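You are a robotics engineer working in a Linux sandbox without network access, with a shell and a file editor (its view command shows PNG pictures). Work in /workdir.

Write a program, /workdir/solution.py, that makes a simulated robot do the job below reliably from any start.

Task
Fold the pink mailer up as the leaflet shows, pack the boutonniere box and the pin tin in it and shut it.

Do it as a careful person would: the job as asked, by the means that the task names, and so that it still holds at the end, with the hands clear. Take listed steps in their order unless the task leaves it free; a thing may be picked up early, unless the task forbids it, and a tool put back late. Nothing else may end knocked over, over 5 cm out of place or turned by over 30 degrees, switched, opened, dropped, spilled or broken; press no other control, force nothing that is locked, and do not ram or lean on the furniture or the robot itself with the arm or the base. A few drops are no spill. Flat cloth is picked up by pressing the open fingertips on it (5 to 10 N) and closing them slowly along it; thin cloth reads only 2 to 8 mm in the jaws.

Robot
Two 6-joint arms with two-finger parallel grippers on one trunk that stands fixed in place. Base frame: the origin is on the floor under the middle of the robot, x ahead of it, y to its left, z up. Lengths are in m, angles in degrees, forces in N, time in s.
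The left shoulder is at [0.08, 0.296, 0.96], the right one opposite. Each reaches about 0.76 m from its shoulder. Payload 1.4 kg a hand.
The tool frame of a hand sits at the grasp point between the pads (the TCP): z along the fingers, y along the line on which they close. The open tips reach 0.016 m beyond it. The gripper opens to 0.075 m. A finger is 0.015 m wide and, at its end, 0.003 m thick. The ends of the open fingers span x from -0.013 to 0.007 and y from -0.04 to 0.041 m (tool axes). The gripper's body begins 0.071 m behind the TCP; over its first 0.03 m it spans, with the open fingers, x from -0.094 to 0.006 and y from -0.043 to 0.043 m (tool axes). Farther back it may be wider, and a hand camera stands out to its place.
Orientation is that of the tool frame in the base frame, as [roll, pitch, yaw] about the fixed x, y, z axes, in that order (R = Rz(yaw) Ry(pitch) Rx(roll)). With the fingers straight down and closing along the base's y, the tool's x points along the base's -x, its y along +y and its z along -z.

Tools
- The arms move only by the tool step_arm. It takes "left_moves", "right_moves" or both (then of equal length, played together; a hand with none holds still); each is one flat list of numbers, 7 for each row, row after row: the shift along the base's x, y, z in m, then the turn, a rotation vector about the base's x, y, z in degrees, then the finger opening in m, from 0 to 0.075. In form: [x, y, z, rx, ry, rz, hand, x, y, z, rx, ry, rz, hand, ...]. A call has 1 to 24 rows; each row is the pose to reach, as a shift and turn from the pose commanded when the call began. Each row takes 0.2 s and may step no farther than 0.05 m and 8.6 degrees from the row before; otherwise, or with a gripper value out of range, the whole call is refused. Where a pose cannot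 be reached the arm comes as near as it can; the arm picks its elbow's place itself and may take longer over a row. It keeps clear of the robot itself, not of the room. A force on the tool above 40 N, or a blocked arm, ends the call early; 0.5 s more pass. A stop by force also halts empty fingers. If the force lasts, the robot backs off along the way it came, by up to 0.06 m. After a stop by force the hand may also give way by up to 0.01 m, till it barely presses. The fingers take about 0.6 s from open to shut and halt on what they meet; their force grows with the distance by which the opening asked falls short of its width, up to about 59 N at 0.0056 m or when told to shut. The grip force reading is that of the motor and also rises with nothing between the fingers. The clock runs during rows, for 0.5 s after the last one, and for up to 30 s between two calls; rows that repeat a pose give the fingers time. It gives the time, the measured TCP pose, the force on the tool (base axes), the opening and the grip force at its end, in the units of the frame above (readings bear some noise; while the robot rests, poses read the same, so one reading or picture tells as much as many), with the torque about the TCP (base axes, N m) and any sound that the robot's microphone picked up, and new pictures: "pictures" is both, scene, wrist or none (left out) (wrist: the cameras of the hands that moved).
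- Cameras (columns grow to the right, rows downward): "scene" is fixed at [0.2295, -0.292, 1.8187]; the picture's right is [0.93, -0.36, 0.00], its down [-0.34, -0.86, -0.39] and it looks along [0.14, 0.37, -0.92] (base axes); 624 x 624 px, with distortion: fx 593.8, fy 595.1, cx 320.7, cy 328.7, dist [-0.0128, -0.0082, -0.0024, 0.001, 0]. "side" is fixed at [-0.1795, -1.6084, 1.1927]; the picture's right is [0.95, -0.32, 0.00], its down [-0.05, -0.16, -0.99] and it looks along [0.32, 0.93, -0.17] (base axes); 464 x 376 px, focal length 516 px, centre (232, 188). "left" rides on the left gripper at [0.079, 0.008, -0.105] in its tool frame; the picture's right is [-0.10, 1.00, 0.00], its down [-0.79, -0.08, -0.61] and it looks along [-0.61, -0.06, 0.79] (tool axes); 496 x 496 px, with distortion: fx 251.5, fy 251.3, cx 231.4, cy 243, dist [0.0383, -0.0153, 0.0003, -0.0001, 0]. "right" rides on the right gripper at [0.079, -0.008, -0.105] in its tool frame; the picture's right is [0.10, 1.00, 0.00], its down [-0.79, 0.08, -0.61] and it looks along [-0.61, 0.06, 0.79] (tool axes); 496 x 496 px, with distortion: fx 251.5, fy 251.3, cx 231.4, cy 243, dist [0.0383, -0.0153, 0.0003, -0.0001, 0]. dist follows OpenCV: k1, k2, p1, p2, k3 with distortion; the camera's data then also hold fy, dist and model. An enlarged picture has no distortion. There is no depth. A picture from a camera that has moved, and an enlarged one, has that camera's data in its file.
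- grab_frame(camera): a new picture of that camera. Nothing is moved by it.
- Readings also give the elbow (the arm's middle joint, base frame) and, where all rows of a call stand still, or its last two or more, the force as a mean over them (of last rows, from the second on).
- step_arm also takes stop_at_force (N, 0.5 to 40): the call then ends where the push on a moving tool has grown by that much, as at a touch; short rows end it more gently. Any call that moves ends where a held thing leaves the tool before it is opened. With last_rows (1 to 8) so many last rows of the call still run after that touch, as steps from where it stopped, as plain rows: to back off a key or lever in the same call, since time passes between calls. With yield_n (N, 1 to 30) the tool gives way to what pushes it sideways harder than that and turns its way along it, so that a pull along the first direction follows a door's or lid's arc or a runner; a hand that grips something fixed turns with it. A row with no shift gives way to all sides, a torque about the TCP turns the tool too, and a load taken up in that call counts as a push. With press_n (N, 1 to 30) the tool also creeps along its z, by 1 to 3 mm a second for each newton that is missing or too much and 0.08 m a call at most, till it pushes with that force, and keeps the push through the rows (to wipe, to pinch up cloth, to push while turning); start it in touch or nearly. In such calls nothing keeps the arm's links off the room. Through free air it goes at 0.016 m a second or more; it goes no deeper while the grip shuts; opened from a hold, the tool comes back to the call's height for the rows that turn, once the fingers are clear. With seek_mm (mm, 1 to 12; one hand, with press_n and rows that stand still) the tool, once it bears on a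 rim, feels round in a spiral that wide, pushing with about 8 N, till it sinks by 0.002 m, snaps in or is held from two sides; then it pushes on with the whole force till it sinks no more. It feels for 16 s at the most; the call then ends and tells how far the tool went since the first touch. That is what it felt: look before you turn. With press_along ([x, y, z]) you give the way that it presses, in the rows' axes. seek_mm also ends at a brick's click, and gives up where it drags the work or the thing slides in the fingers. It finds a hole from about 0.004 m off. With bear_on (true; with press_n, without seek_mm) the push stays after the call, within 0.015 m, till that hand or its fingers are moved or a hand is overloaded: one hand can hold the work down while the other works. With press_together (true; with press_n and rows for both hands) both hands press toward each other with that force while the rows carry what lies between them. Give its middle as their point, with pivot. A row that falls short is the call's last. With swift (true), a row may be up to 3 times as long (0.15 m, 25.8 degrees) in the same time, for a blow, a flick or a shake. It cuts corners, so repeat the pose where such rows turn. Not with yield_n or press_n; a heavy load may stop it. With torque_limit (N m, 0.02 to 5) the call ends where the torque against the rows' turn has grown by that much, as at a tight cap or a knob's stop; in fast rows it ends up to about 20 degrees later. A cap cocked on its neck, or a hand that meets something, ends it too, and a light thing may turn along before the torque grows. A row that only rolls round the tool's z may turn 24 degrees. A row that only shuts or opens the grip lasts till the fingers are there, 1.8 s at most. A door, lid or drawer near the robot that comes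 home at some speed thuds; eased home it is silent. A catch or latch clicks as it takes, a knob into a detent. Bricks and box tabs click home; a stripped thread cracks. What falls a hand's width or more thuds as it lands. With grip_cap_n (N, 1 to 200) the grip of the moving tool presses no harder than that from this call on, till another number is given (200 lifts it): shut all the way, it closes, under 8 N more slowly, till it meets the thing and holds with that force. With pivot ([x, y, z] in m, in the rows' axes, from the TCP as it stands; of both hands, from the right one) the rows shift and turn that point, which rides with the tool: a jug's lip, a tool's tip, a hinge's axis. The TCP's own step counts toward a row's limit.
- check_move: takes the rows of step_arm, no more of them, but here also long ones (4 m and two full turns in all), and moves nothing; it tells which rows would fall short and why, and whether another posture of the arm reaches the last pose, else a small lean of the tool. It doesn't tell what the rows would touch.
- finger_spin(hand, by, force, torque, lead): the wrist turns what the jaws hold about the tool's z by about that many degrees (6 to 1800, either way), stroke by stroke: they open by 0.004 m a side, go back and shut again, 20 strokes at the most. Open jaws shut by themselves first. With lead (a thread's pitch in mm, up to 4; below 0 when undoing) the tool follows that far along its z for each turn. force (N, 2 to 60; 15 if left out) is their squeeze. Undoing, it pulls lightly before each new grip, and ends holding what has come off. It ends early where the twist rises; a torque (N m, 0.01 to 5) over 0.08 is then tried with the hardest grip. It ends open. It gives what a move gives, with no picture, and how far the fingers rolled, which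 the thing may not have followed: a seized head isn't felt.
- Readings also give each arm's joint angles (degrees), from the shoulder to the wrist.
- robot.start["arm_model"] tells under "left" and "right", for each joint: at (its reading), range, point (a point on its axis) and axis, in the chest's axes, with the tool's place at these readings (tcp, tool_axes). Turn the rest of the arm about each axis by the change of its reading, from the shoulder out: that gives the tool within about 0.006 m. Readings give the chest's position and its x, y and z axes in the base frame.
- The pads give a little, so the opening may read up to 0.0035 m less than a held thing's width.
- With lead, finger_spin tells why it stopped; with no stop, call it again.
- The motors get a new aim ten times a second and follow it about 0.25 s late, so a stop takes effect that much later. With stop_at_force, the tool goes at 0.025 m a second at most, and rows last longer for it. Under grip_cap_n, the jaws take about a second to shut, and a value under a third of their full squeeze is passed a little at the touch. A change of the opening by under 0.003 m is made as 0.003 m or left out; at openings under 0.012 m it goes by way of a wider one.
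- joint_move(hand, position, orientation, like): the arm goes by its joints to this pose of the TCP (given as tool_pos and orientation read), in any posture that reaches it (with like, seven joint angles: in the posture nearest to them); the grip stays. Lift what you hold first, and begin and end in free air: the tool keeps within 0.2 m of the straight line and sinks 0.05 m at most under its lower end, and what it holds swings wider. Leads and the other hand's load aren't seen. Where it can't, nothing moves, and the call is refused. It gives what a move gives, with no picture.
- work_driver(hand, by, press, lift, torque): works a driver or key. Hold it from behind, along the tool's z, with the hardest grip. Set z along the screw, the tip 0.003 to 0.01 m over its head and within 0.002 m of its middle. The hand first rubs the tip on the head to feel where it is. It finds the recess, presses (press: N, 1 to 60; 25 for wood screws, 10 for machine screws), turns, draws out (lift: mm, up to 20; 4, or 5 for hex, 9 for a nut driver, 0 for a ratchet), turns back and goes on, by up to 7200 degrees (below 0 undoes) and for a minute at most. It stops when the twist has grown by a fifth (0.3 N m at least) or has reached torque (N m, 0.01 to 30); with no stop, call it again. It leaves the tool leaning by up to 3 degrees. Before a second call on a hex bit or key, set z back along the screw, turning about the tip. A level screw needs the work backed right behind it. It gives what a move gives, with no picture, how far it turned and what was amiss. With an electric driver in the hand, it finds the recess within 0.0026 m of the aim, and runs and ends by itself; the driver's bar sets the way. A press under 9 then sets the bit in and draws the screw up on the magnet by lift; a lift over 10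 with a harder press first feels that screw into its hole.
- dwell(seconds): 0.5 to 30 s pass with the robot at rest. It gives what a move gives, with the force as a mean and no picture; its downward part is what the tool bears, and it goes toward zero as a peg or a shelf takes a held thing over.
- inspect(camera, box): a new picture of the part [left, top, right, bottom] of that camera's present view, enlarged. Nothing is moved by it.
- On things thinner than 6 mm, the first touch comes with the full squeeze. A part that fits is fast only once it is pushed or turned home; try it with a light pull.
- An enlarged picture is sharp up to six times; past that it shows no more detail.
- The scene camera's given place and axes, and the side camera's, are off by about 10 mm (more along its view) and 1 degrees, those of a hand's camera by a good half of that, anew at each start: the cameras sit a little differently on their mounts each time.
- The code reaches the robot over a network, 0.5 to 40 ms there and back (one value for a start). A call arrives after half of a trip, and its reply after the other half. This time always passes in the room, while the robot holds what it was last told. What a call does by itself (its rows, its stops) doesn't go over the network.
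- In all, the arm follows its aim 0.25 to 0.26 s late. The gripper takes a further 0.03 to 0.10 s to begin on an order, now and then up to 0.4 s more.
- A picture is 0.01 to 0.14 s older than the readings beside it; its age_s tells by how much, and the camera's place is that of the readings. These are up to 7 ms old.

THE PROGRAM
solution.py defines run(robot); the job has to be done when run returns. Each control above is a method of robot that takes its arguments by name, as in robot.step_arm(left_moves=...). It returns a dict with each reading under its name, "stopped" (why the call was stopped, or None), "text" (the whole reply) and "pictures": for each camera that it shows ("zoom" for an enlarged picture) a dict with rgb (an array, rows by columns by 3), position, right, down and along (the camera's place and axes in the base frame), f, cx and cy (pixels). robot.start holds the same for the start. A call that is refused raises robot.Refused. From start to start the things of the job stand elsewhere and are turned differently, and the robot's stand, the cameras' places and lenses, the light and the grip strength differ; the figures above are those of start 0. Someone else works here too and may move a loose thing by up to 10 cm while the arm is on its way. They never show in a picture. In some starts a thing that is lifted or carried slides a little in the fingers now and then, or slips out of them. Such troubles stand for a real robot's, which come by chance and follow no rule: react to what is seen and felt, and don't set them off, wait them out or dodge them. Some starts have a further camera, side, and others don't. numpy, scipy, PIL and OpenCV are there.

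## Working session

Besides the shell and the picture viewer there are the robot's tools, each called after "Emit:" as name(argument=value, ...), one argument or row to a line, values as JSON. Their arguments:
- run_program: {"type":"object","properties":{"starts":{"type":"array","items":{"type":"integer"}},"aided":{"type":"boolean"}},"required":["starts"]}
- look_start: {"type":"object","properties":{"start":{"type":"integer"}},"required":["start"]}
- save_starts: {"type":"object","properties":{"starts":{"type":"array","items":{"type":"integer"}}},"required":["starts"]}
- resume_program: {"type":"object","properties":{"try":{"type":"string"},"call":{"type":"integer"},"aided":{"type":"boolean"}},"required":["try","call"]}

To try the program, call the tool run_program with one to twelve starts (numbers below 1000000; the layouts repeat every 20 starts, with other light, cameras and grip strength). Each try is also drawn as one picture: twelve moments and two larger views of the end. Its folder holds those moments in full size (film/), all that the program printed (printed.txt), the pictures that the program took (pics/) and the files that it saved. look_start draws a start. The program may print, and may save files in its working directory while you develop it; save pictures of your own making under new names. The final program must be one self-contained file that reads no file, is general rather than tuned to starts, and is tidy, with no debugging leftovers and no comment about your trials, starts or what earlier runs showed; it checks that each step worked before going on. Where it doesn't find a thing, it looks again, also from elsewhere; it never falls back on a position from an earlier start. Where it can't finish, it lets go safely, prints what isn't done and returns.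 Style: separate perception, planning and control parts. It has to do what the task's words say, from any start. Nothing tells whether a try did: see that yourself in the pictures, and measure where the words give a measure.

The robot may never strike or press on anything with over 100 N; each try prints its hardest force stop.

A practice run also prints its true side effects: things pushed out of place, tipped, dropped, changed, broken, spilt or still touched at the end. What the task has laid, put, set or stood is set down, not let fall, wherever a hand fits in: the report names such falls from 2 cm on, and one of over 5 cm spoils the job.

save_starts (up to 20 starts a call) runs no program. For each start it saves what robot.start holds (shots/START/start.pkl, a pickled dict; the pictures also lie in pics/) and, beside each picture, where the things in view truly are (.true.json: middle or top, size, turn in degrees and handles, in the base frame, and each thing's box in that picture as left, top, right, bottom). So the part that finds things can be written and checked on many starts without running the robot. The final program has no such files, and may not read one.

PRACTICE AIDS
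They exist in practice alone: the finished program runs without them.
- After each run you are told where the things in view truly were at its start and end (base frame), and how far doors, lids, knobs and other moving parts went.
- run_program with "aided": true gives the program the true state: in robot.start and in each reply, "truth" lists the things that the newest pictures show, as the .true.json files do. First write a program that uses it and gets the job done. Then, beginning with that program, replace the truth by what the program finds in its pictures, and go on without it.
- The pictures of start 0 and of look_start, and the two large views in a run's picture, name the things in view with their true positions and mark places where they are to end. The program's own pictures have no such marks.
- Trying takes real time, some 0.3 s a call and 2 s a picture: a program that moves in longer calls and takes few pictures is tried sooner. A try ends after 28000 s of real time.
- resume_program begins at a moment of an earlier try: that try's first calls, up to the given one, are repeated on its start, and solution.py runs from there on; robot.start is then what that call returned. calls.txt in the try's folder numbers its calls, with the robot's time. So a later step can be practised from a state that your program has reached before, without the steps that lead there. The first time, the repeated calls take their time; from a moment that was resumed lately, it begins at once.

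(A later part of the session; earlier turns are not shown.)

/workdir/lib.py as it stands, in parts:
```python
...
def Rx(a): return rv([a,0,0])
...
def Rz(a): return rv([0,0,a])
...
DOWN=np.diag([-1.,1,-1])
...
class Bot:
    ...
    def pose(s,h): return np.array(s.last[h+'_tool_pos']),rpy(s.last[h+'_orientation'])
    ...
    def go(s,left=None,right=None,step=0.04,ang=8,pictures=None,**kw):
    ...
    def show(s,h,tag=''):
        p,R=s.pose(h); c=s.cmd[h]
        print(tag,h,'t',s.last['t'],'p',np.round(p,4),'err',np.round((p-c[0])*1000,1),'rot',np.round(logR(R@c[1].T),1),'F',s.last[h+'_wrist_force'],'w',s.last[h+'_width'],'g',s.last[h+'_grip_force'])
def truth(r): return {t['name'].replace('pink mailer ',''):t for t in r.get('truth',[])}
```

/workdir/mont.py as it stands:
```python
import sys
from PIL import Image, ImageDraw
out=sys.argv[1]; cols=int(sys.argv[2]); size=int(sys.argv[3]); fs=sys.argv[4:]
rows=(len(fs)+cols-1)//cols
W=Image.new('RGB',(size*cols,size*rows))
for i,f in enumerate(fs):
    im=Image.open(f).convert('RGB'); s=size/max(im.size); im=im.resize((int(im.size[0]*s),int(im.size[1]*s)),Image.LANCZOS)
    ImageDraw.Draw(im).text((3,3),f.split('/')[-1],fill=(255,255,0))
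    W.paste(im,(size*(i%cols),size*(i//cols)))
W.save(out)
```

View /workdir/v/a.png

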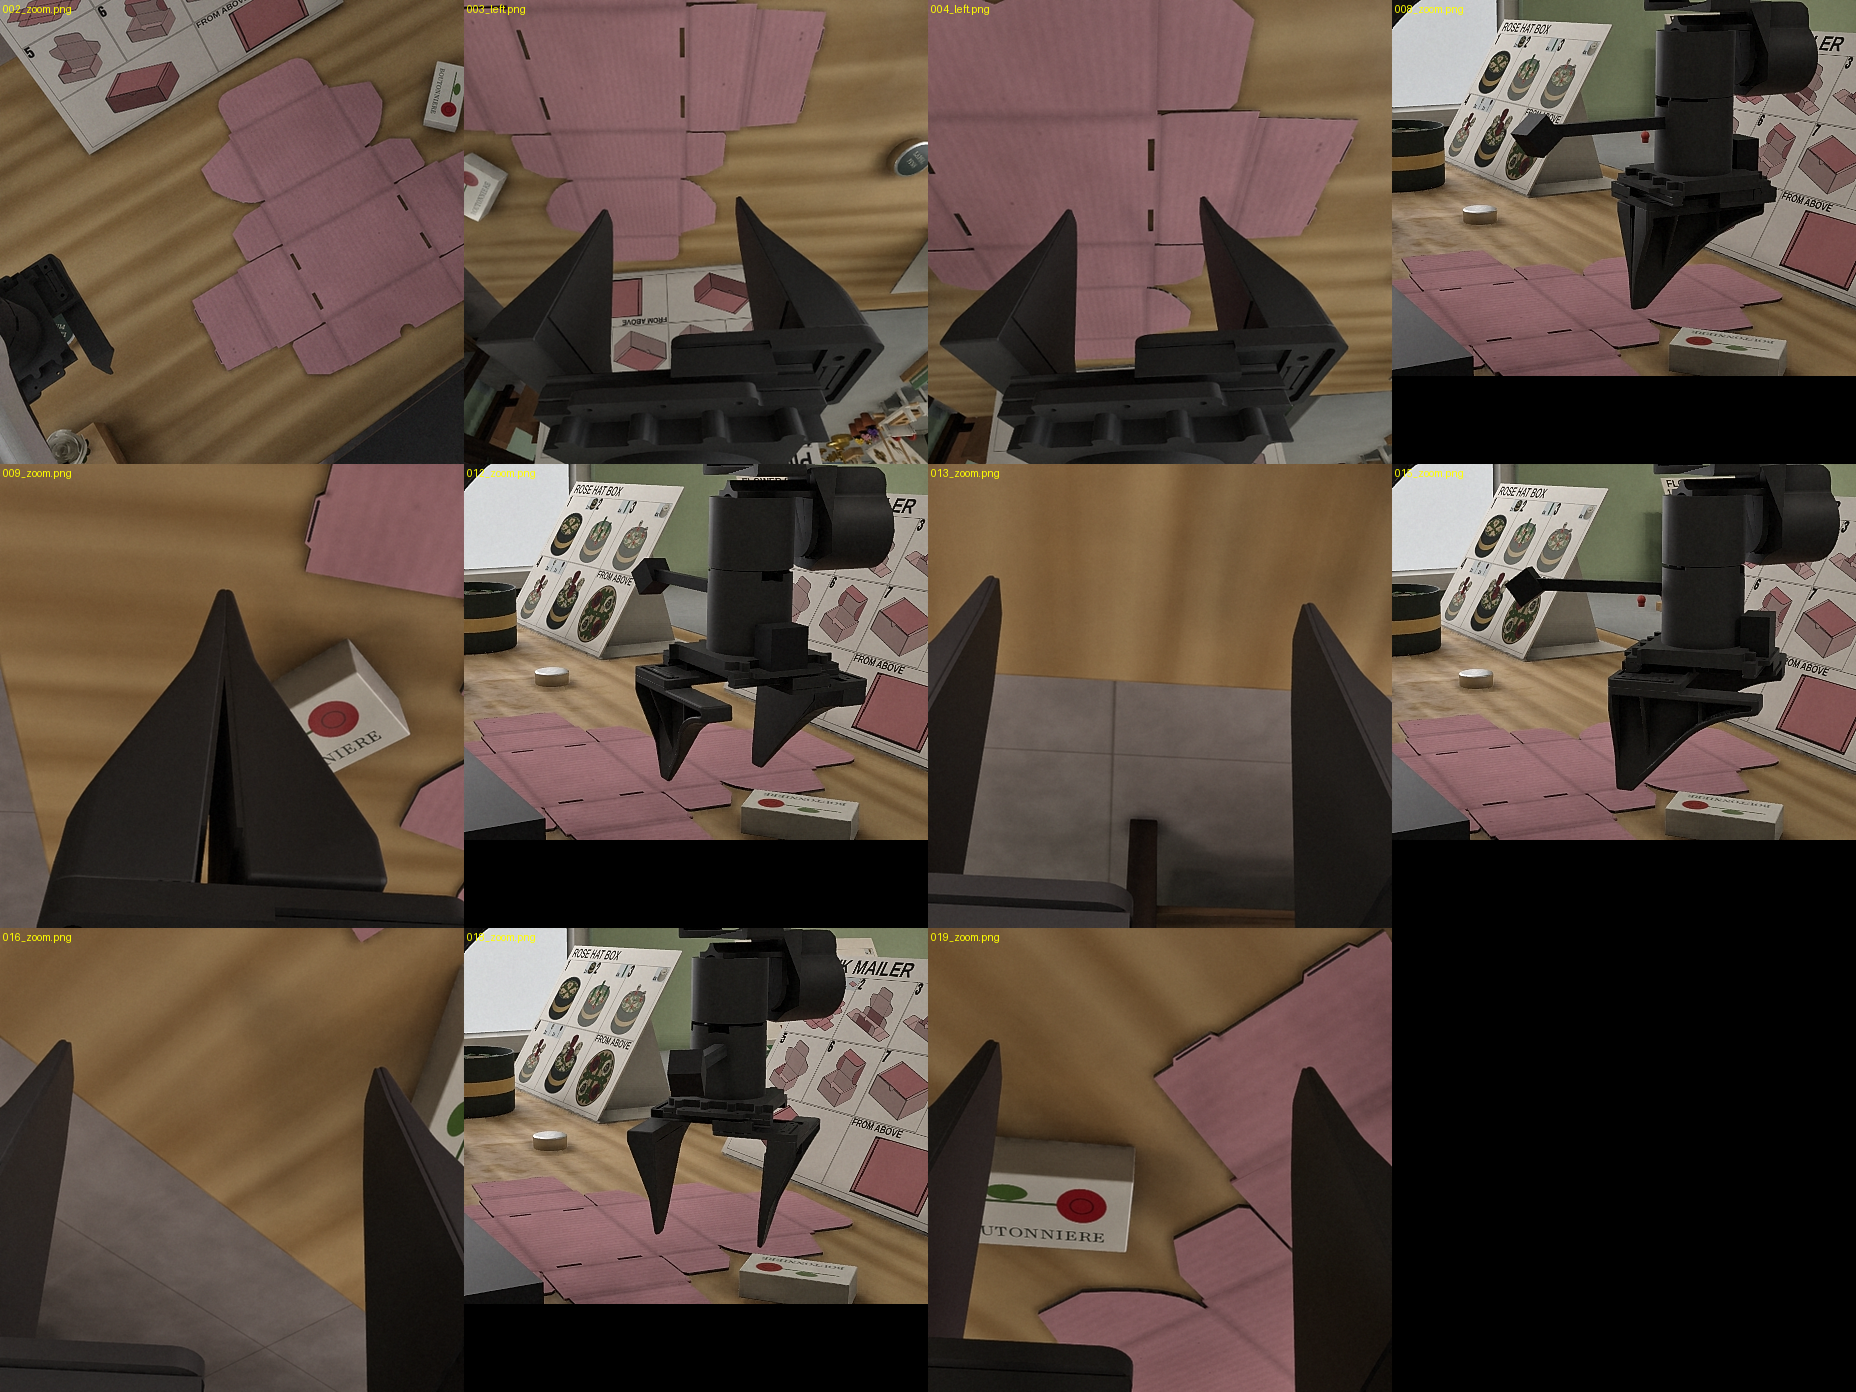

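```bash
cd /workdir; cat >> lib.py <<'EOF'
import cv2
def camR(c): return np.array([c['right'],c['down'],c['along']],float)
def project(c,P):
    d=(np.atleast_2d(P)-np.array(c['position']))@camR(c).T
    x=d[:,0]/d[:,2]; y=d[:,1]/d[:,2]
    if 'dist' in c:
        k1,k2,p1,p2,k3=c['dist']; r=x*x+y*y; g=1+k1*r+k2*r*r+k3*r**3
        x,y=x*g+2*p1*x*y+p2*(r+2*x*x),y*g+p1*(r+2*y*y)+2*p2*x*y
    return np.c_[c['cx']+c['f']*x,c['cy']+c.get('fy',c['f'])*y]
def zoom_at(robot,cam,c,P,half):
    u,v=project(c,P)[0]; H,W=c['rgb'].shape[:2]; hv=half*H/W
    u=np.clip(u,half,W-half); v=np.clip(v,hv,H-hv)
    return robot.inspect(camera=cam,box=[int(u-half),int(v-hv),int(u+half),int(v+hv)])
def Mframe(T):
    m=T['pink mailer']; return np.array(m['centre'][:2]+[0.73]),Rz(m['yaw']+90)
EOF
cat > solution.py <<'EOF'
import sys,os; sys.path.insert(0,'/workdir')
from lib import *
def run(robot):
    b=Bot(robot); c,RM=Mframe(truth(robot.start))
    r=b.go(left=[([0.25,0.52,0.99],DOWN,None)],right=[([0.3,-0.45,0.99],DOWN,None)]); b.show('left'); b.show('right')
    sc=robot.start['pictures']['scene']
    zoom_at(robot,'scene',sc,c+RM@[0.08,0,0],200)
    for m in ([0,-0.13,0],[0.2,-0.05,0],[-0.05,0,0],[0.0,0.13,0]):
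        zoom_at(robot,'scene',sc,c+RM@m,80)
    sd=robot.start['pictures']['side']
    P=np.array([0.36,-0.2,0.9]); d=sd['position']-P; az=np.degrees(np.arctan2(d[1],d[0]))
    print(az,d)
    out=[]
    for yaw,w in ((az+90,0.0),(az+180,0.0),(az+180,0.075)):
        r=b.go(right=[(P,Rz(yaw)@DOWN,w)]); r=b.go(right=[(P,None,w)]*3); b.show('right')
        for half,dz in ((150,0.08),(70,0.03)):
            z=zoom_at(robot,'side',sd,P+[0,0,dz],half)
            out.append((z['pictures']['zoom'],b.pose('right')))
    pickle.dump(out,open('grip.pkl','wb'))
EOF
```

```text
(no output)
```

Emit:
run_program(
  starts=[4],
  aided=true,
)

```text
start 4: the program ran to its end; ended at 12 s after 18 calls; force stops 0; side effects: none; picture: runs/004_start4/film.png
truly, at the start (base frame, m): pink mailer middle [0.299, 0.078, 0.731], turned -95.0 degrees; boutonniere box middle [0.391, -0.16, 0.742], turned -120.0 degrees; pink mailer inside top [0.303, 0.078, 0.733], turned -95.0 degrees; pin tin middle [0.576, 0.253, 0.739], turned -93.0 degrees; short cream rose middle [0.246, 0.483, 0.808], turned -90.0 degrees; short red rose middle [0.246, 0.559, 0.808], turned -90.0 degrees; short cream rose middle [0.336, 0.483, 0.808], turned -90.0 degrees; short red rose middle [0.336, 0.559, 0.808], turned -90.0 degrees; rose rack middle [0.29, 0.522, 0.755], turned -90.0 degrees; pink mailer right outer wall middle [0.289, -0.043, 0.731], turned to -0.0 degrees (shut 90.0, open 0.0); pink mailer right wall top middle [0.286, -0.078, 0.731], turned to 0.0 degrees (shut 90.0, open 0.0); pink mailer right front ear middle [0.203, -0.025, 0.731], turned to -0.0 degrees (shut 90.0, open 0.0); pink mailer right inner wall middle [0.283, -0.113, 0.731], turned to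 0.0 degrees (shut 90.0, open 0.0); pink mailer right back ear middle [0.377, -0.039, 0.731], turned to 0.0 degrees (shut 90.0, open 0.0); pink mailer front wall middle [0.21, 0.085, 0.731], turned to 0.0 degrees (shut 90.0, open 0.0); pink mailer back wall middle [0.388, 0.071, 0.731], turned to -0.0 degrees (shut 90.0, open 0.0)
truly, at the end (base frame, m): pink mailer middle [0.299, 0.078, 0.731], turned -95.0 degrees; boutonniere box middle [0.391, -0.16, 0.742], turned -120.0 degrees; pink mailer inside top [0.303, 0.078, 0.733], turned -95.0 degrees; pin tin middle [0.576, 0.253, 0.739], turned -93.0 degrees; short cream rose middle [0.246, 0.483, 0.808], turned -90.0 degrees; short red rose middle [0.246, 0.559, 0.808], turned -90.0 degrees; short cream rose middle [0.336, 0.483, 0.808], turned -90.0 degrees; short red rose middle [0.336, 0.559, 0.808], turned -90.0 degrees; pink mailer right inner wall middle [0.283, -0.113, 0.731], turned to 0.0 degrees (shut 90.0, open 0.0); pink mailer right wall top middle [0.286, -0.078, 0.731], turned to 0.0 degrees (shut 90.0, open 0.0); pink mailer right back ear middle [0.377, -0.039, 0.731], turned to 0.0 degrees (shut 90.0, open 0.0); rose rack middle [0.29, 0.522, 0.755], turned -90.0 degrees; pink mailer right outer wall middle [0.289, -0.043, 0.731], turned to -0.0 degrees (shut 90.0, open 0.0); pink mailer right lid wing middle [0.467, -0.037, 0.731], turned to 0.0 degrees (shut 90.0, open 0.0); pink mailer right front ear middle [0.203, -0.025, 0.731], turned to -0.0 degrees (shut 90.0, open 0.0); tube cap middle [0.29, 0.683, 0.736], turned -90.0 degrees
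truly, parts that move: pink mailer right outer wall turns from 90 (shut) to 0 (open) degrees: -0 at the start, -0 to -0 on the way, -0 at the end; pink mailer right wall top turns from 90 (shut) to 0 (open) degrees: 0 at the start, 0 to 0 on the way, 0 at the end; pink mailer right front ear turns from 90 (shut) to 0 (open) degrees: -0 at the start, -0 to -0 on the way, -0 at the end; pink mailer right inner wall turns from 90 (shut) to 0 (open) degrees: 0 at the start, 0 to 0 on the way, 0 at the end; pink mailer right back ear turns from 90 (shut) to 0 (open) degrees: 0 at the start, 0 to 0 on the way, 0 at the end; pink mailer front wall turns from 90 (shut) to 0 (open) degrees: 0 at the start, 0 to 0 on the way, 0 at the end; pink mailer back wall turns from 90 (shut) to 0 (open) degrees: -0 at the start, -0 to -0 on the way, -0 at the end; pink mailer left inner wall turns from 90 (shut) to 0 (open) degrees: 0 at the start, 0 to 0 on the way, 0 at the end
 left t 2.8 p [0.2496 0.5197 0.9894] err [-0.4 -0.3 -0.6] rot [0. 0. 0.] F [0.0, 0.3, -0.1] w 0.075 g 0.1
 right t 2.8 p [ 0.2997 -0.4514  0.9905] err [-0.3 -1.4  0.5] rot [-0.6 -0.1 -0.4] F [-1.8, 0.2, -0.3] w 0.075 g 0.1
-113.38726628113623 [-0.1931 -0.4465  0.2184]
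 right t 6.0 p [ 0.359  -0.2004  0.9009] err [-1.  -0.4  0.9] rot [0.2 0.2 0.4] F [-1.6, 0.2, 0.0] w 0.0 g 39.8
 right t 10.1 p [ 0.3596 -0.1997  0.8993] err [-0.4  0.3 -0.7] rot [-0.1  0.1 -0.4] F [0.7, 0.4, -1.8] w 0.0 g 39.9
 right t 12.4 p [ 0.36   -0.1995  0.8994] err [ 0.   0.5 -0.6] rot [ 0.   0.1 -0.1] F [0.9, -0.4, -0.6] w 0.0745 g 0.1
```

```bash
cd /workdir; ls runs/004_start4/pics/*zoom.png; cat > rect.py <<'EOF'
from lib import *
import json,glob
from PIL import Image
def load(f):
    c=json.load(open(f[:-4]+'.json')); c['rgb']=np.array(Image.open(f).convert('RGB')); return c
if __name__=='__main__':
    fs=sorted(glob.glob('runs/004_start4/pics/*zoom.png'))[:5]
    c0=np.array([0.299,0.078,0.7326]); RM=Rz(-5)
    S=3.0
    X,Y=np.meshgrid(np.arange(310,-140,-1/S),np.arange(240,-240,-1/S),indexing='ij')
    P=c0+np.c_[X.ravel(),Y.ravel(),0*X.ravel()]@RM.T/1000
    out=None
    for f in fs:
        c=load(f); uv=project(c,P).astype(np.float32).reshape(*X.shape,2)
        im=cv2.remap(c['rgb'],uv[...,0],uv[...,1],cv2.INTER_CUBIC); ok=(uv>2).all(-1)&(uv<621).all(-1)
        if out is None: out=im
        else: out[ok]=im[ok]
    Image.fromarray(out).save('v/rect.png')
EOF
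python3 rect.py; cat > gr.py <<'EOF'
from lib import *
from PIL import Image, ImageDraw
out=pickle.load(open('runs/004_start4/grip.pkl','rb'))
ims=[]
for i,(c,(p,R)) in enumerate(out):
    S=3 if i%2==0 else 6
    n=620/S
    z=(np.arange(620)/S+ (-(n-30) if i%2==0 else -(n-30)))/1000; a=(np.arange(620)/S-n/2+(-20 if i<2 else 0))/1000
    Z,A=np.meshgrid(z,a,indexing='ij')
    L=np.c_[A.ravel(),0*A.ravel(),Z.ravel()] if i<2 else np.c_[0*A.ravel(),A.ravel(),Z.ravel()]
    uv=project(c,p+L@R.T).astype(np.float32).reshape(620,620,2)
    im=cv2.remap(c['rgb'],uv[...,0],uv[...,1],cv2.INTER_CUBIC); im=(255*(im/255)**0.55).astype(np.uint8)
    im=Image.fromarray(im); d=ImageDraw.Draw(im)
    for k in range(-200,200,10 if i%2 else 20):
        x=(k/1000-a[0])*1000*S; y=(k/1000-z[0])*1000*S
        d.line([x,0,x,620],fill=(0,255,255) if k else (255,0,0)); d.line([0,y,620,y],fill=(0,255,255) if k else (255,0,0)); d.text((x+1,0),str(k),fill=(255,255,0)); d.text((0,y),str(k),fill=(255,255,0))
    ims.append(im)
W=Image.new('RGB',(1860,1240))
for i,im in enumerate(ims): W.paste(im,(620*(i//2),620*(i%2)))
W.save('v/a.png')
EOF
python3 gr.py
```

```text
runs/004_start4/pics/002_zoom.png
runs/004_start4/pics/003_zoom.png
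runs/004_start4/pics/004_zoom.png
runs/004_start4/pics/005_zoom.png
runs/004_start4/pics/006_zoom.png
runs/004_start4/pics/010_zoom.png
runs/004_start4/pics/011_zoom.png
runs/004_start4/pics/014_zoom.png
runs/004_start4/pics/015_zoom.png
runs/004_start4/pics/019_zoom.png
runs/004_start4/pics/020_zoom.png
```

View /workdir/v/rect.png

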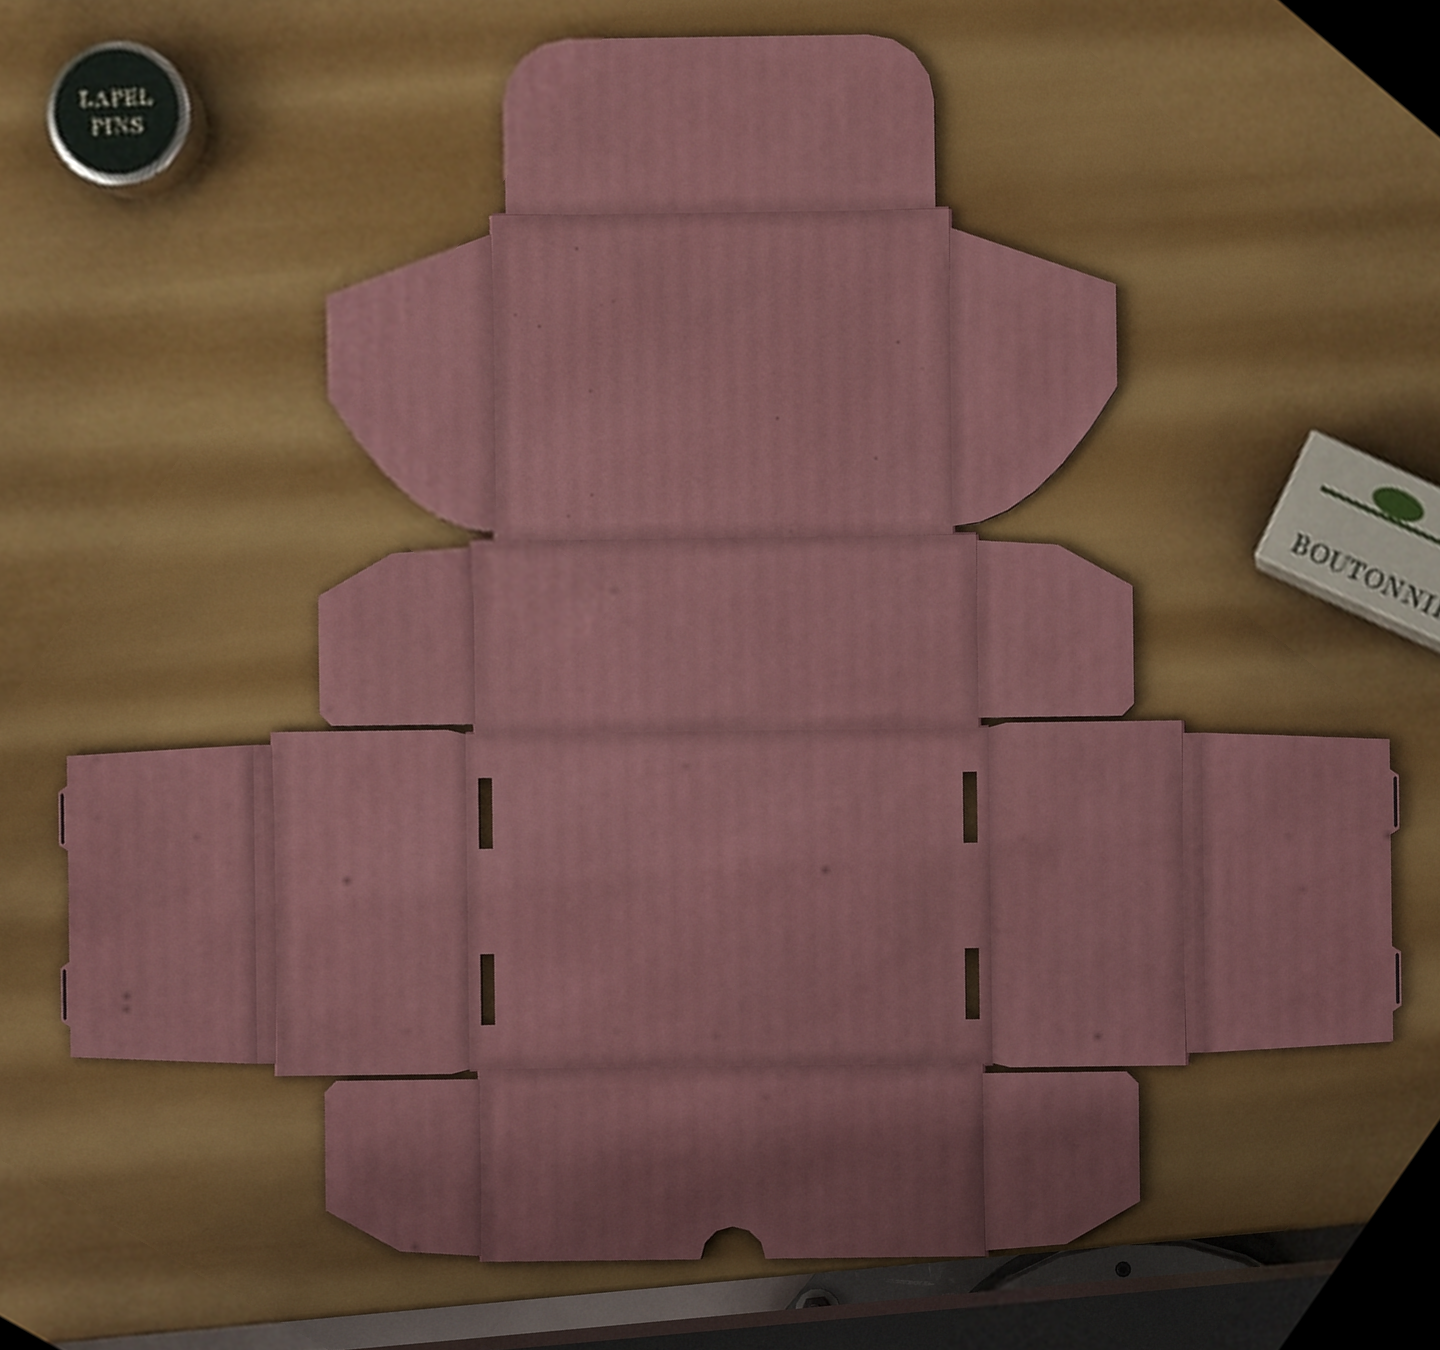

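View /workdir/v/a.png

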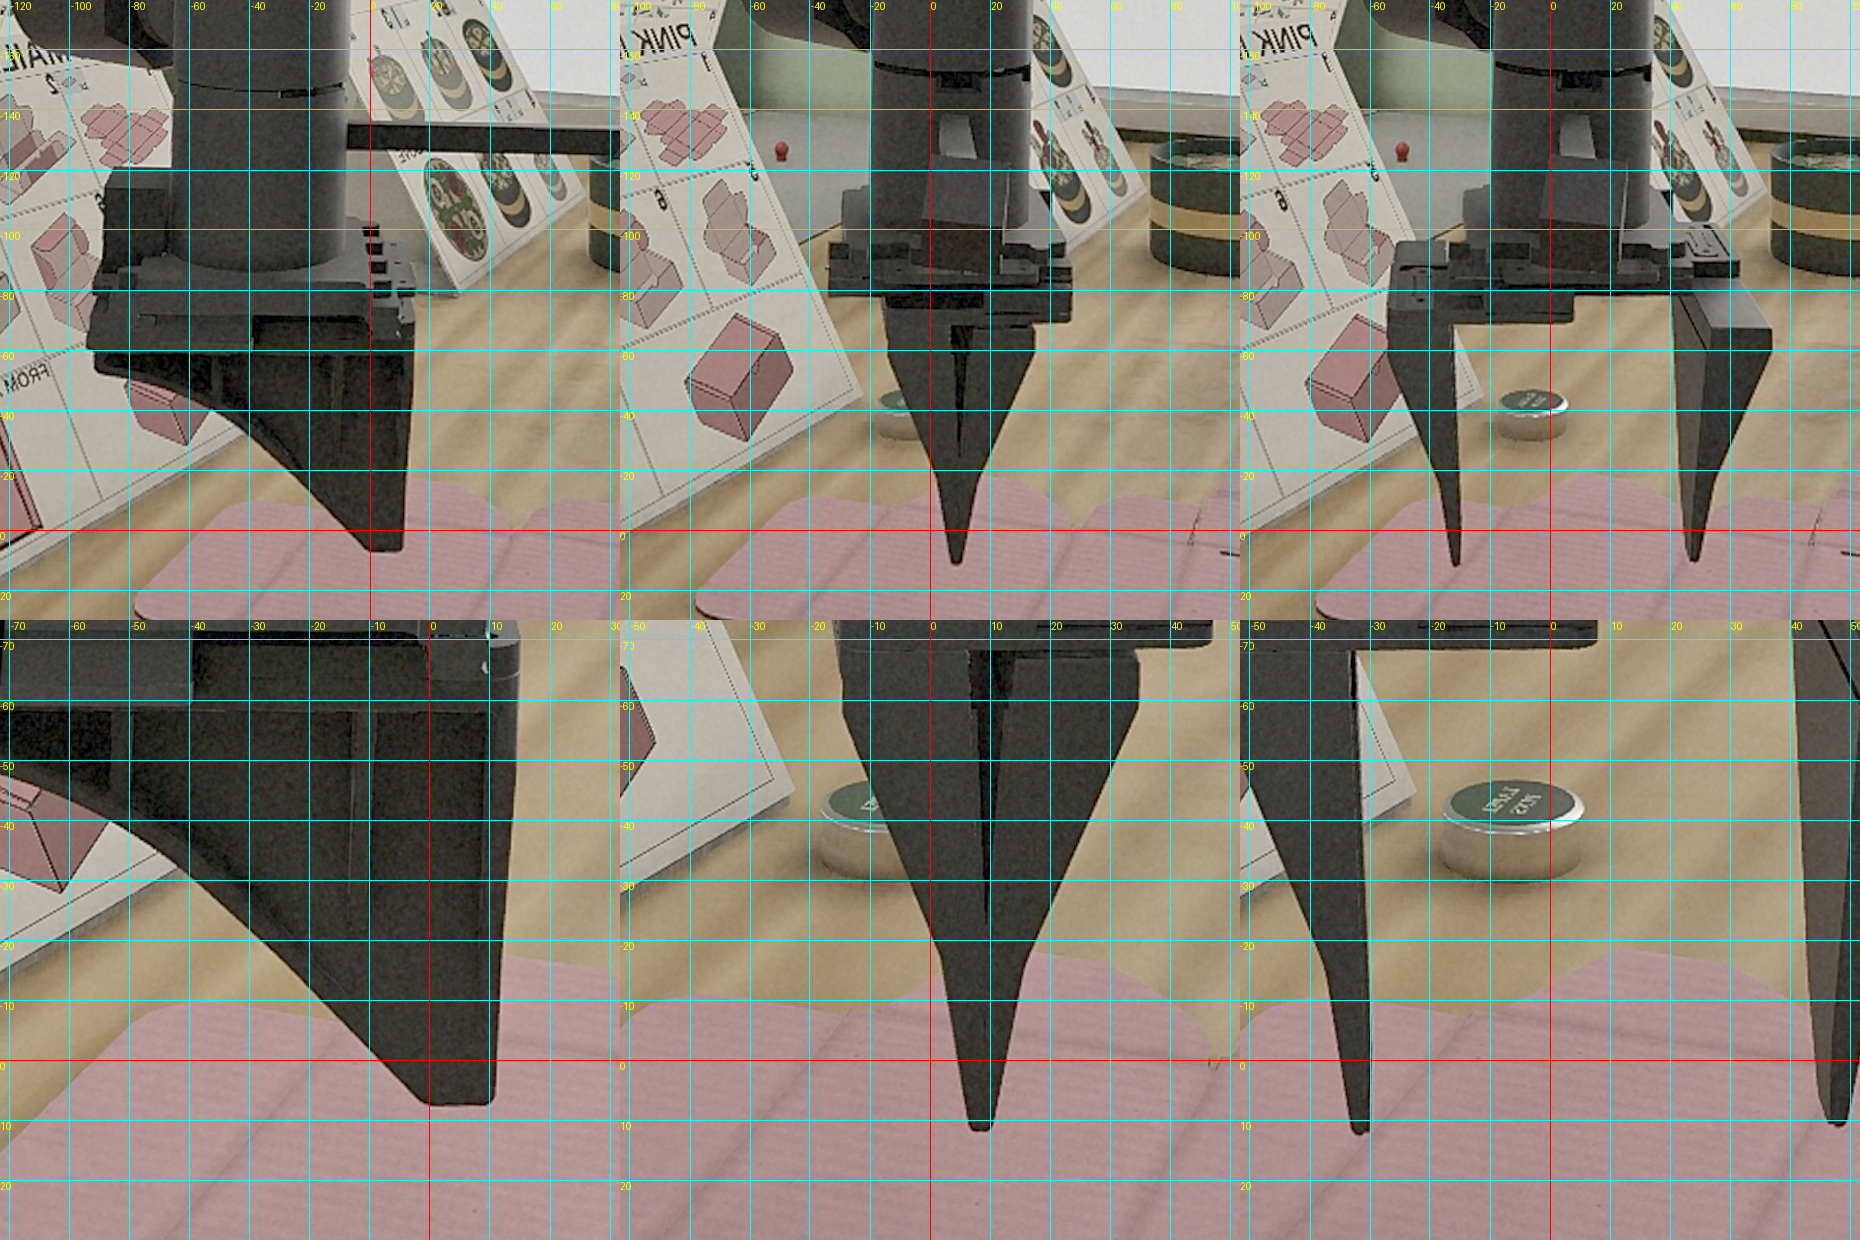

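```bash
cd /workdir
cat > solution.py <<'EOF'
import sys,os; sys.path.insert(0,'/workdir')
from lib import *
def run(robot):
    b=Bot(robot); c,RM=Mframe(truth(robot.start))
    sd=robot.start['pictures']['side']
    def W(x,y,z): return c+RM@np.array([x,y,z])/1000
    def tcp(tip,R): return tip-R@[0,0,0.016]
    def st(tag):
        T=truth(b.last); print(tag,{k:v['now'] for k,v in T.items() if 'now' in v and abs(v['now'])>0.4},T['pink mailer']['centre'],T['pink mailer']['yaw'],T['pink mailer']['tilt'])
    RL=RM@DOWN; RR=RM@Rx(30)@DOWN
    b.go(left=[(tcp(W(0,50,80),RL),RL,0.0),(tcp(W(0,50,15),RL),RL,0.0)],right=[(tcp(W(0,-240,120),RR),RR,0.0),(tcp(W(0,-240,15),RR),RR,0.0)],pictures='both'); st('near')
    for z in (10,6,3,0,-3,-6,-9,-12):
        b.go(left=[(tcp(W(0,50,z),RL),RL,0.0)]*3,right=[(tcp(W(0,-240,max(z,-6)),RR),RR,0.0)]*3); b.show('left',z); b.show('right',z)
    zoom_at(robot,'side',sd,W(0,-222,20),40)
    for y in (-232,-227,-222,-218,-214):
        b.go(right=[(tcp(W(0,y,-3),RR),RR,0.0)]*2); b.show('right',y); st('push')
    zoom_at(robot,'side',sd,W(0,-222,20),40)
    for y,z in ((-214,0),(-214,4),(-214,8),(-213,14),(-210,22),(-200,35),(-170,40),(-140,45)):
        b.go(right=[(tcp(W(0,y,z),RR),RR,0.0)]*2,step=0.01); b.show('right',(y,z)); st('lift')
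        if z in (8,22,45): zoom_at(robot,'side',sd,W(0,-170,40),70)
    b.go(right=[(tcp(W(0,-260,45),RR),RR,0.0)],pictures='both'); st('back')
    b.last=robot.dwell(seconds=10); st('dwell')
EOF
```

```text
(no output)
```

Emit:
run_program(
  starts=[3],
  aided=true,
)

```text
start 3: the program ran to its end; ended at 37 s after 29 calls; force stops 0; side effects: mailer is still touched; picture: runs/005_start3/film.png
truly, at the start (base frame, m): pink mailer middle [0.357, -0.023, 0.731], turned -95.0 degrees; boutonniere box middle [0.467, -0.245, 0.742], turned 132.0 degrees; pink mailer inside top [0.361, -0.023, 0.733], turned -95.0 degrees; pin tin middle [0.489, 0.353, 0.739], turned 49.0 degrees; pink mailer left wall top middle [0.371, 0.134, 0.731], turned to 0.0 degrees (shut 90.0, open 0.0); pink mailer left inner wall middle [0.374, 0.169, 0.731], turned to 0.0 degrees (shut 90.0, open 0.0); pink mailer left outer wall middle [0.368, 0.098, 0.731], turned to -0.0 degrees (shut 90.0, open 0.0); pink mailer left front ear middle [0.279, 0.095, 0.731], turned to -0.0 degrees (shut 90.0, open 0.0); pink mailer left back ear middle [0.454, 0.079, 0.731], turned to 0.0 degrees (shut 90.0, open 0.0); short cream rose middle [0.336, 0.383, 0.808], turned -90.0 degrees; short cream rose middle [0.246, 0.383, 0.808], turned -90.0 degrees; pink mailer front wall middle [0.269, -0.015, 0.731], turned to 0.0 degrees (shut 90.0, open 0.0); pink mailer left lid wing middle [0.542, 0.062, 0.731], turned to 0.0 degrees (shut 90.0, open 0.0); pink mailer back wall middle [0.446, -0.031, 0.731], turned to -0.0 degrees (shut 90.0, open 0.0); short red rose middle [0.336, 0.459, 0.808], turned -90.0 degrees; pink mailer lid middle [0.533, -0.038, 0.731],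 turned to -0.0 degrees (shut 90.0, open 0.0)
truly, at the end (base frame, m): pink mailer middle [0.357, -0.023, 0.731], turned -95.0 degrees; boutonniere box middle [0.467, -0.245, 0.742], turned 132.0 degrees; pink mailer inside top [0.361, -0.023, 0.733], turned -95.0 degrees; pin tin middle [0.489, 0.353, 0.739], turned 49.0 degrees; pink mailer left outer wall middle [0.368, 0.098, 0.731], turned to 0.0 degrees (shut 90.0, open 0.0); pink mailer right inner wall middle [0.34, -0.214, 0.732], turned to -0.0 degrees (shut 90.0, open 0.0); pink mailer left wall top middle [0.371, 0.134, 0.732], turned to -0.0 degrees (shut 90.0, open 0.0); pink mailer left back ear middle [0.454, 0.079, 0.731], turned to 0.0 degrees (shut 90.0, open 0.0); pink mailer back wall middle [0.446, -0.031, 0.731], turned to 0.0 degrees (shut 90.0, open 0.0); pink mailer left front ear middle [0.279, 0.095, 0.732], turned to 0.0 degrees (shut 90.0, open 0.0); pink mailer front wall middle [0.269, -0.015, 0.731], turned to 0.0 degrees (shut 90.0, open 0.0); pink mailer right wall top middle [0.343, -0.179, 0.732], turned to -0.0 degrees (shut 90.0, open 0.0); pink mailer left inner wall middle [0.374, 0.169, 0.732], turned to -0.0 degrees (shut 90.0, open 0.0); pink mailer right outer wall middle [0.346, -0.143, 0.731], turned to -0.0 degrees (shut 90.0, open 0.0); pink mailer left lid wing middle [0.542, 0.062, 0.731], turned to 0.0 degrees (shut 90.0, open 0.0); pink mailer lid middle [0.533, -0.038, 0.732], turned to -0.0 degrees (shut 90.0, open 0.0)
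truly, parts that move: pink mailer left wall top turns from 90 (shut) to 0 (open) degrees: 0 at the start, 0 to 0 on the way, -0 at the end; pink mailer left inner wall turns from 90 (shut) to 0 (open) degrees: 0 at the start, 0 to 0 on the way, -0 at the end; pink mailer left outer wall turns from 90 (shut) to 0 (open) degrees: -0 at the start, -0 to -0 on the way, 0 at the end; pink mailer left front ear turns from 90 (shut) to 0 (open) degrees: -0 at the start, -0 to -0 on the way, 0 at the end; pink mailer left back ear turns from 90 (shut) to 0 (open) degrees: 0 at the start, 0 to 0 on the way, 0 at the end; pink mailer front wall turns from 90 (shut) to 0 (open) degrees: 0 at the start, 0 to 0 on the way, 0 at the end; pink mailer left lid wing turns from 90 (shut) to 0 (open) degrees: 0 at the start, 0 to 0 on the way, 0 at the end; pink mailer back wall turns from 90 (shut) to 0 (open) degrees: -0 at the start, -0 to -0 on the way, 0 at the end
-0.2] F [-1.2, -4.7, 13.1] w 0.0 g 41.4
-12 left t 11.6 p [0.3593 0.0269 0.7467] err [-2.1  0.1 12.7] rot [-0.   0.6 -0.2] F [2.6, 0.3, 22.2] w 0.0 g 41.6
-12 right t 11.6 p [ 0.3345 -0.2691  0.7421] err [-0.9  1.   4.2] rot [ 0.5  0.8 -0.2] F [-0.5, -5.1, 12.2] w 0.0 g 41.2
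-232 right t 12.5 p [ 0.3345 -0.2676  0.7425] err [-1.6 -5.5  1.6] rot [-1.2  0.7  0. ] F [-0.3, -11.6, 13.8] w 0.0 g 41.5
push {} [0.357, -0.023, 0.731] -95.0 0
-227 right t 13.4 p [ 0.3343 -0.2666  0.7422] err [-2.2 -9.5  1.3] rot [-2.3  0.9  0.1] F [-0.5, -16.2, 19.6] w 0.0 g 41.4
push {} [0.357, -0.023, 0.731] -95.0 0
-222 right t 14.4 p [ 0.334  -0.2655  0.742 ] err [ -3.  -13.4   1.1] rot [-3.4  1.3  0.1] F [-0.7, -18.9, 25.3] w 0.0 g 41.7
push {} [0.357, -0.023, 0.731] -95.0 0
-218 right t 15.3 p [ 0.332  -0.2647  0.7418] err [ -5.3 -16.6   0.9] rot [-4.2  1.5  0.3] F [-0.4, -19.6, 25.4] w 0.0 g 41.8
push {} [0.357, -0.023, 0.731] -95.0 0
-214 right t 16.2 p [ 0.332  -0.2642  0.7417] err [ -5.7 -20.    0.8] rot [-5.2  1.7  0.4] F [-0.9, -22.5, 30.9] w 0.0 g 41.6
push {} [0.357, -0.023, 0.731] -95.0 0
(-214, 0) right t 17.1 p [ 0.3333 -0.2643  0.7423] err [ -4.4 -20.1  -1.6] rot [-5.5  1.2  0.5] F [0.0, -19.5, 23.4] w 0.0 g 41.6
lift {} [0.357, -0.023, 0.731] -95.0 0
(-214, 4) right t 18.1 p [ 0.3347 -0.2497  0.7456] err [-3.  -5.5 -2.3] rot [-2.   0.6  0.5] F [-0.1, -2.7, 4.1] w 0.0 g 41.8
lift {} [0.357, -0.023, 0.731] -95.0 0
(-214, 8) right t 19.0 p [ 0.3355 -0.2452  0.7501] err [-2.2 -1.  -1.8] rot [-0.7  0.3  0.2] F [1.1, -0.9, -1.0] w 0.0 g 41.7
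lift {} [0.357, -0.023, 0.731] -95.0 0
(-213, 14) right t 19.9 p [ 0.3366 -0.2437  0.7555] err [-1.1 -0.5 -2.4] rot [-0.7  0.1  0.1] F [0.4, -0.3, -1.6] w 0.0 g 41.4
lift {} [0.357, -0.023, 0.731] -95.0 0
(-210, 22) right t 20.8 p [ 0.338  -0.2412  0.7626] err [-0.  -1.  -3.3] rot [-0.7 -0.   0.1] F [0.4, -1.0, -1.9] w 0.0 g 41.5
lift {} [0.357, -0.023, 0.731] -95.0 0
(-200, 35) right t 21.9 p [ 0.3382 -0.2317  0.7774] err [-0.7 -1.5 -1.5] rot [-0.6 -0.1  0.1] F [1.0, -0.4, -0.5] w 0.0 g 41.2
lift {} [0.357, -0.023, 0.731] -95.0 0
(-170, 40) right t 23.5 p [ 0.3405 -0.2015  0.7824] err [-1.  -1.2 -1.5] rot [-0.3  0.3  0.1] F [-0.3, 0.1, -1.7] w 0.0 g 41.9
lift {} [0.357, -0.023, 0.731] -95.0 0
(-140, 45) right t 25.0 p [ 0.3427 -0.1694  0.7891] err [-1.4  1.   0.2] rot [0.1 0.4 0.2] F [-0.9, 0.0, -0.9] w 0.0 g 41.4
lift {} [0.357, -0.023, 0.731] -95.0 0
back {} [0.357, -0.023, 0.731] -95.0 0
dwell {} [0.357, -0.023, 0.731] -95.0 0
```

```bash
cd /workdir; cat > last.sh <<'EOF'
#!/bin/bash
# usage: last.sh cols size [glob]  -> montage of newest run's pictures
d=$(ls -d /workdir/runs/* | tail -1); cd $d/pics; python3 /workdir/mont.py /workdir/v/a.png $1 $2 $(ls ${3:-*}.png | grep -v ^000)
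EOF
chmod +x last.sh; ./last.sh 4 464; cat $(ls -d runs/* | tail -1)/printed.txt | head -22
```

```text
near {} [0.357, -0.023, 0.731] -95.0 0
10 left t 3.7 p [0.3615 0.0266 0.7561] err [ 0.1 -0.2  0.1] rot [-0.2  0.3  0. ] F [-1.5, 1.3, 0.3] w 0.0 g 41.2
10 right t 3.7 p [ 0.336  -0.2707  0.7551] err [ 0.6 -0.6  1.2] rot [-0.3  0.1  0. ] F [-0.2, 0.7, 0.4] w 0.0 g 41.4
6 left t 4.9 p [0.3623 0.0273 0.7525] err [0.9 0.5 0.5] rot [-0.3  0.1  0.1] F [-0.5, -0.1, 0.5] w 0.0 g 41.3
6 right t 4.9 p [ 0.3354 -0.27    0.7514] err [0.  0.1 1.5] rot [-0.3  0.   0.1] F [-0.1, -0.3, 0.8] w 0.0 g 41.2
3 left t 6.0 p [0.3611 0.0268 0.7499] err [-0.3 -0.   0.9] rot [-0.3  0.1  0. ] F [-1.7, 0.4, 1.9] w 0.0 g 41.3
3 right t 6.0 p [ 0.335  -0.2702  0.7474] err [-0.4 -0.1  0.5] rot [-0.3  0.1  0. ] F [-0.3, -0.4, 1.3] w 0.0 g 41.6
0 left t 7.1 p [0.3615 0.0272 0.7494] err [0.1 0.4 3.4] rot [-0.3  0.1  0. ] F [-0.7, 0.9, 5.9] w 0.0 g 41.9
0 right t 7.1 p [ 0.3343 -0.2706  0.7436] err [-1.1 -0.5 -0.3] rot [-0.3  0.1  0. ] F [-1.2, 0.1, 1.1] w 0.0 g 41.3
-3 left t 8.2 p [0.3617 0.0275 0.7487] err [0.3 0.7 5.7] rot [-0.3  0.2  0.1] F [-0.9, 0.9, 8.7] w 0.0 g 41.2
-3 right t 8.2 p [ 0.3344 -0.2695  0.7426] err [-1.   0.6  1.7] rot [ 0.   0.2 -0. ] F [-0.9, -1.8, 6.8] w 0.0 g 41.1
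-6 left t 9.3 p [0.3609 0.0271 0.7483] err [-0.5  0.3  8.3] rot [-0.3  0.2  0. ] F [-1.4, 0.8, 13.1] w 0.0 g 41.4
-6 right t 9.3 p [ 0.3344 -0.2691  0.7421] err [-1.   1.   4.2] rot [ 0.5  0.8 -0.2] F [-1.4, -5.0, 13.3] w 0.0 g 41.6
-9 left t 10.5 p [0.3602 0.0265 0.7475] err [-1.2 -0.3 10.5] rot [-0.1  0.5 -0.2] F [-0.1, 2.0, 16.5] w 0.0 g 41.2
-9 right t 10.5 p [ 0.3344 -0.2691  0.7421] err [-1.   1.   4.2] rot [ 0.5  0.8 -0.2] F [-1.2, -4.7, 13.1] w 0.0 g 41.4
-12 left t 11.6 p [0.3593 0.0269 0.7467] err [-2.1  0.1 12.7] rot [-0.   0.6 -0.2] F [2.6, 0.3, 22.2] w 0.0 g 41.6
-12 right t 11.6 p [ 0.3345 -0.2691  0.7421] err [-0.9  1.   4.2] rot [ 0.5  0.8 -0.2] F [-0.5, -5.1, 12.2] w 0.0 g 41.2
-232 right t 12.5 p [ 0.3345 -0.2676  0.7425] err [-1.6 -5.5  1.6] rot [-1.2  0.7  0. ] F [-0.3, -11.6, 13.8] w 0.0 g 41.5
push {} [0.357, -0.023, 0.731] -95.0 0
-227 right t 13.4 p [ 0.3343 -0.2666  0.7422] err [-2.2 -9.5  1.3] rot [-2.3  0.9  0.1] F [-0.5, -16.2, 19.6] w 0.0 g 41.4
push {} [0.357, -0.023, 0.731] -95.0 0
-222 right t 14.4 p [ 0.334  -0.2655  0.742 ] err [ -3.  -13.4   1.1] rot [-3.4  1.3  0.1] F [-0.7, -18.9, 25.3] w 0.0 g 41.7
```

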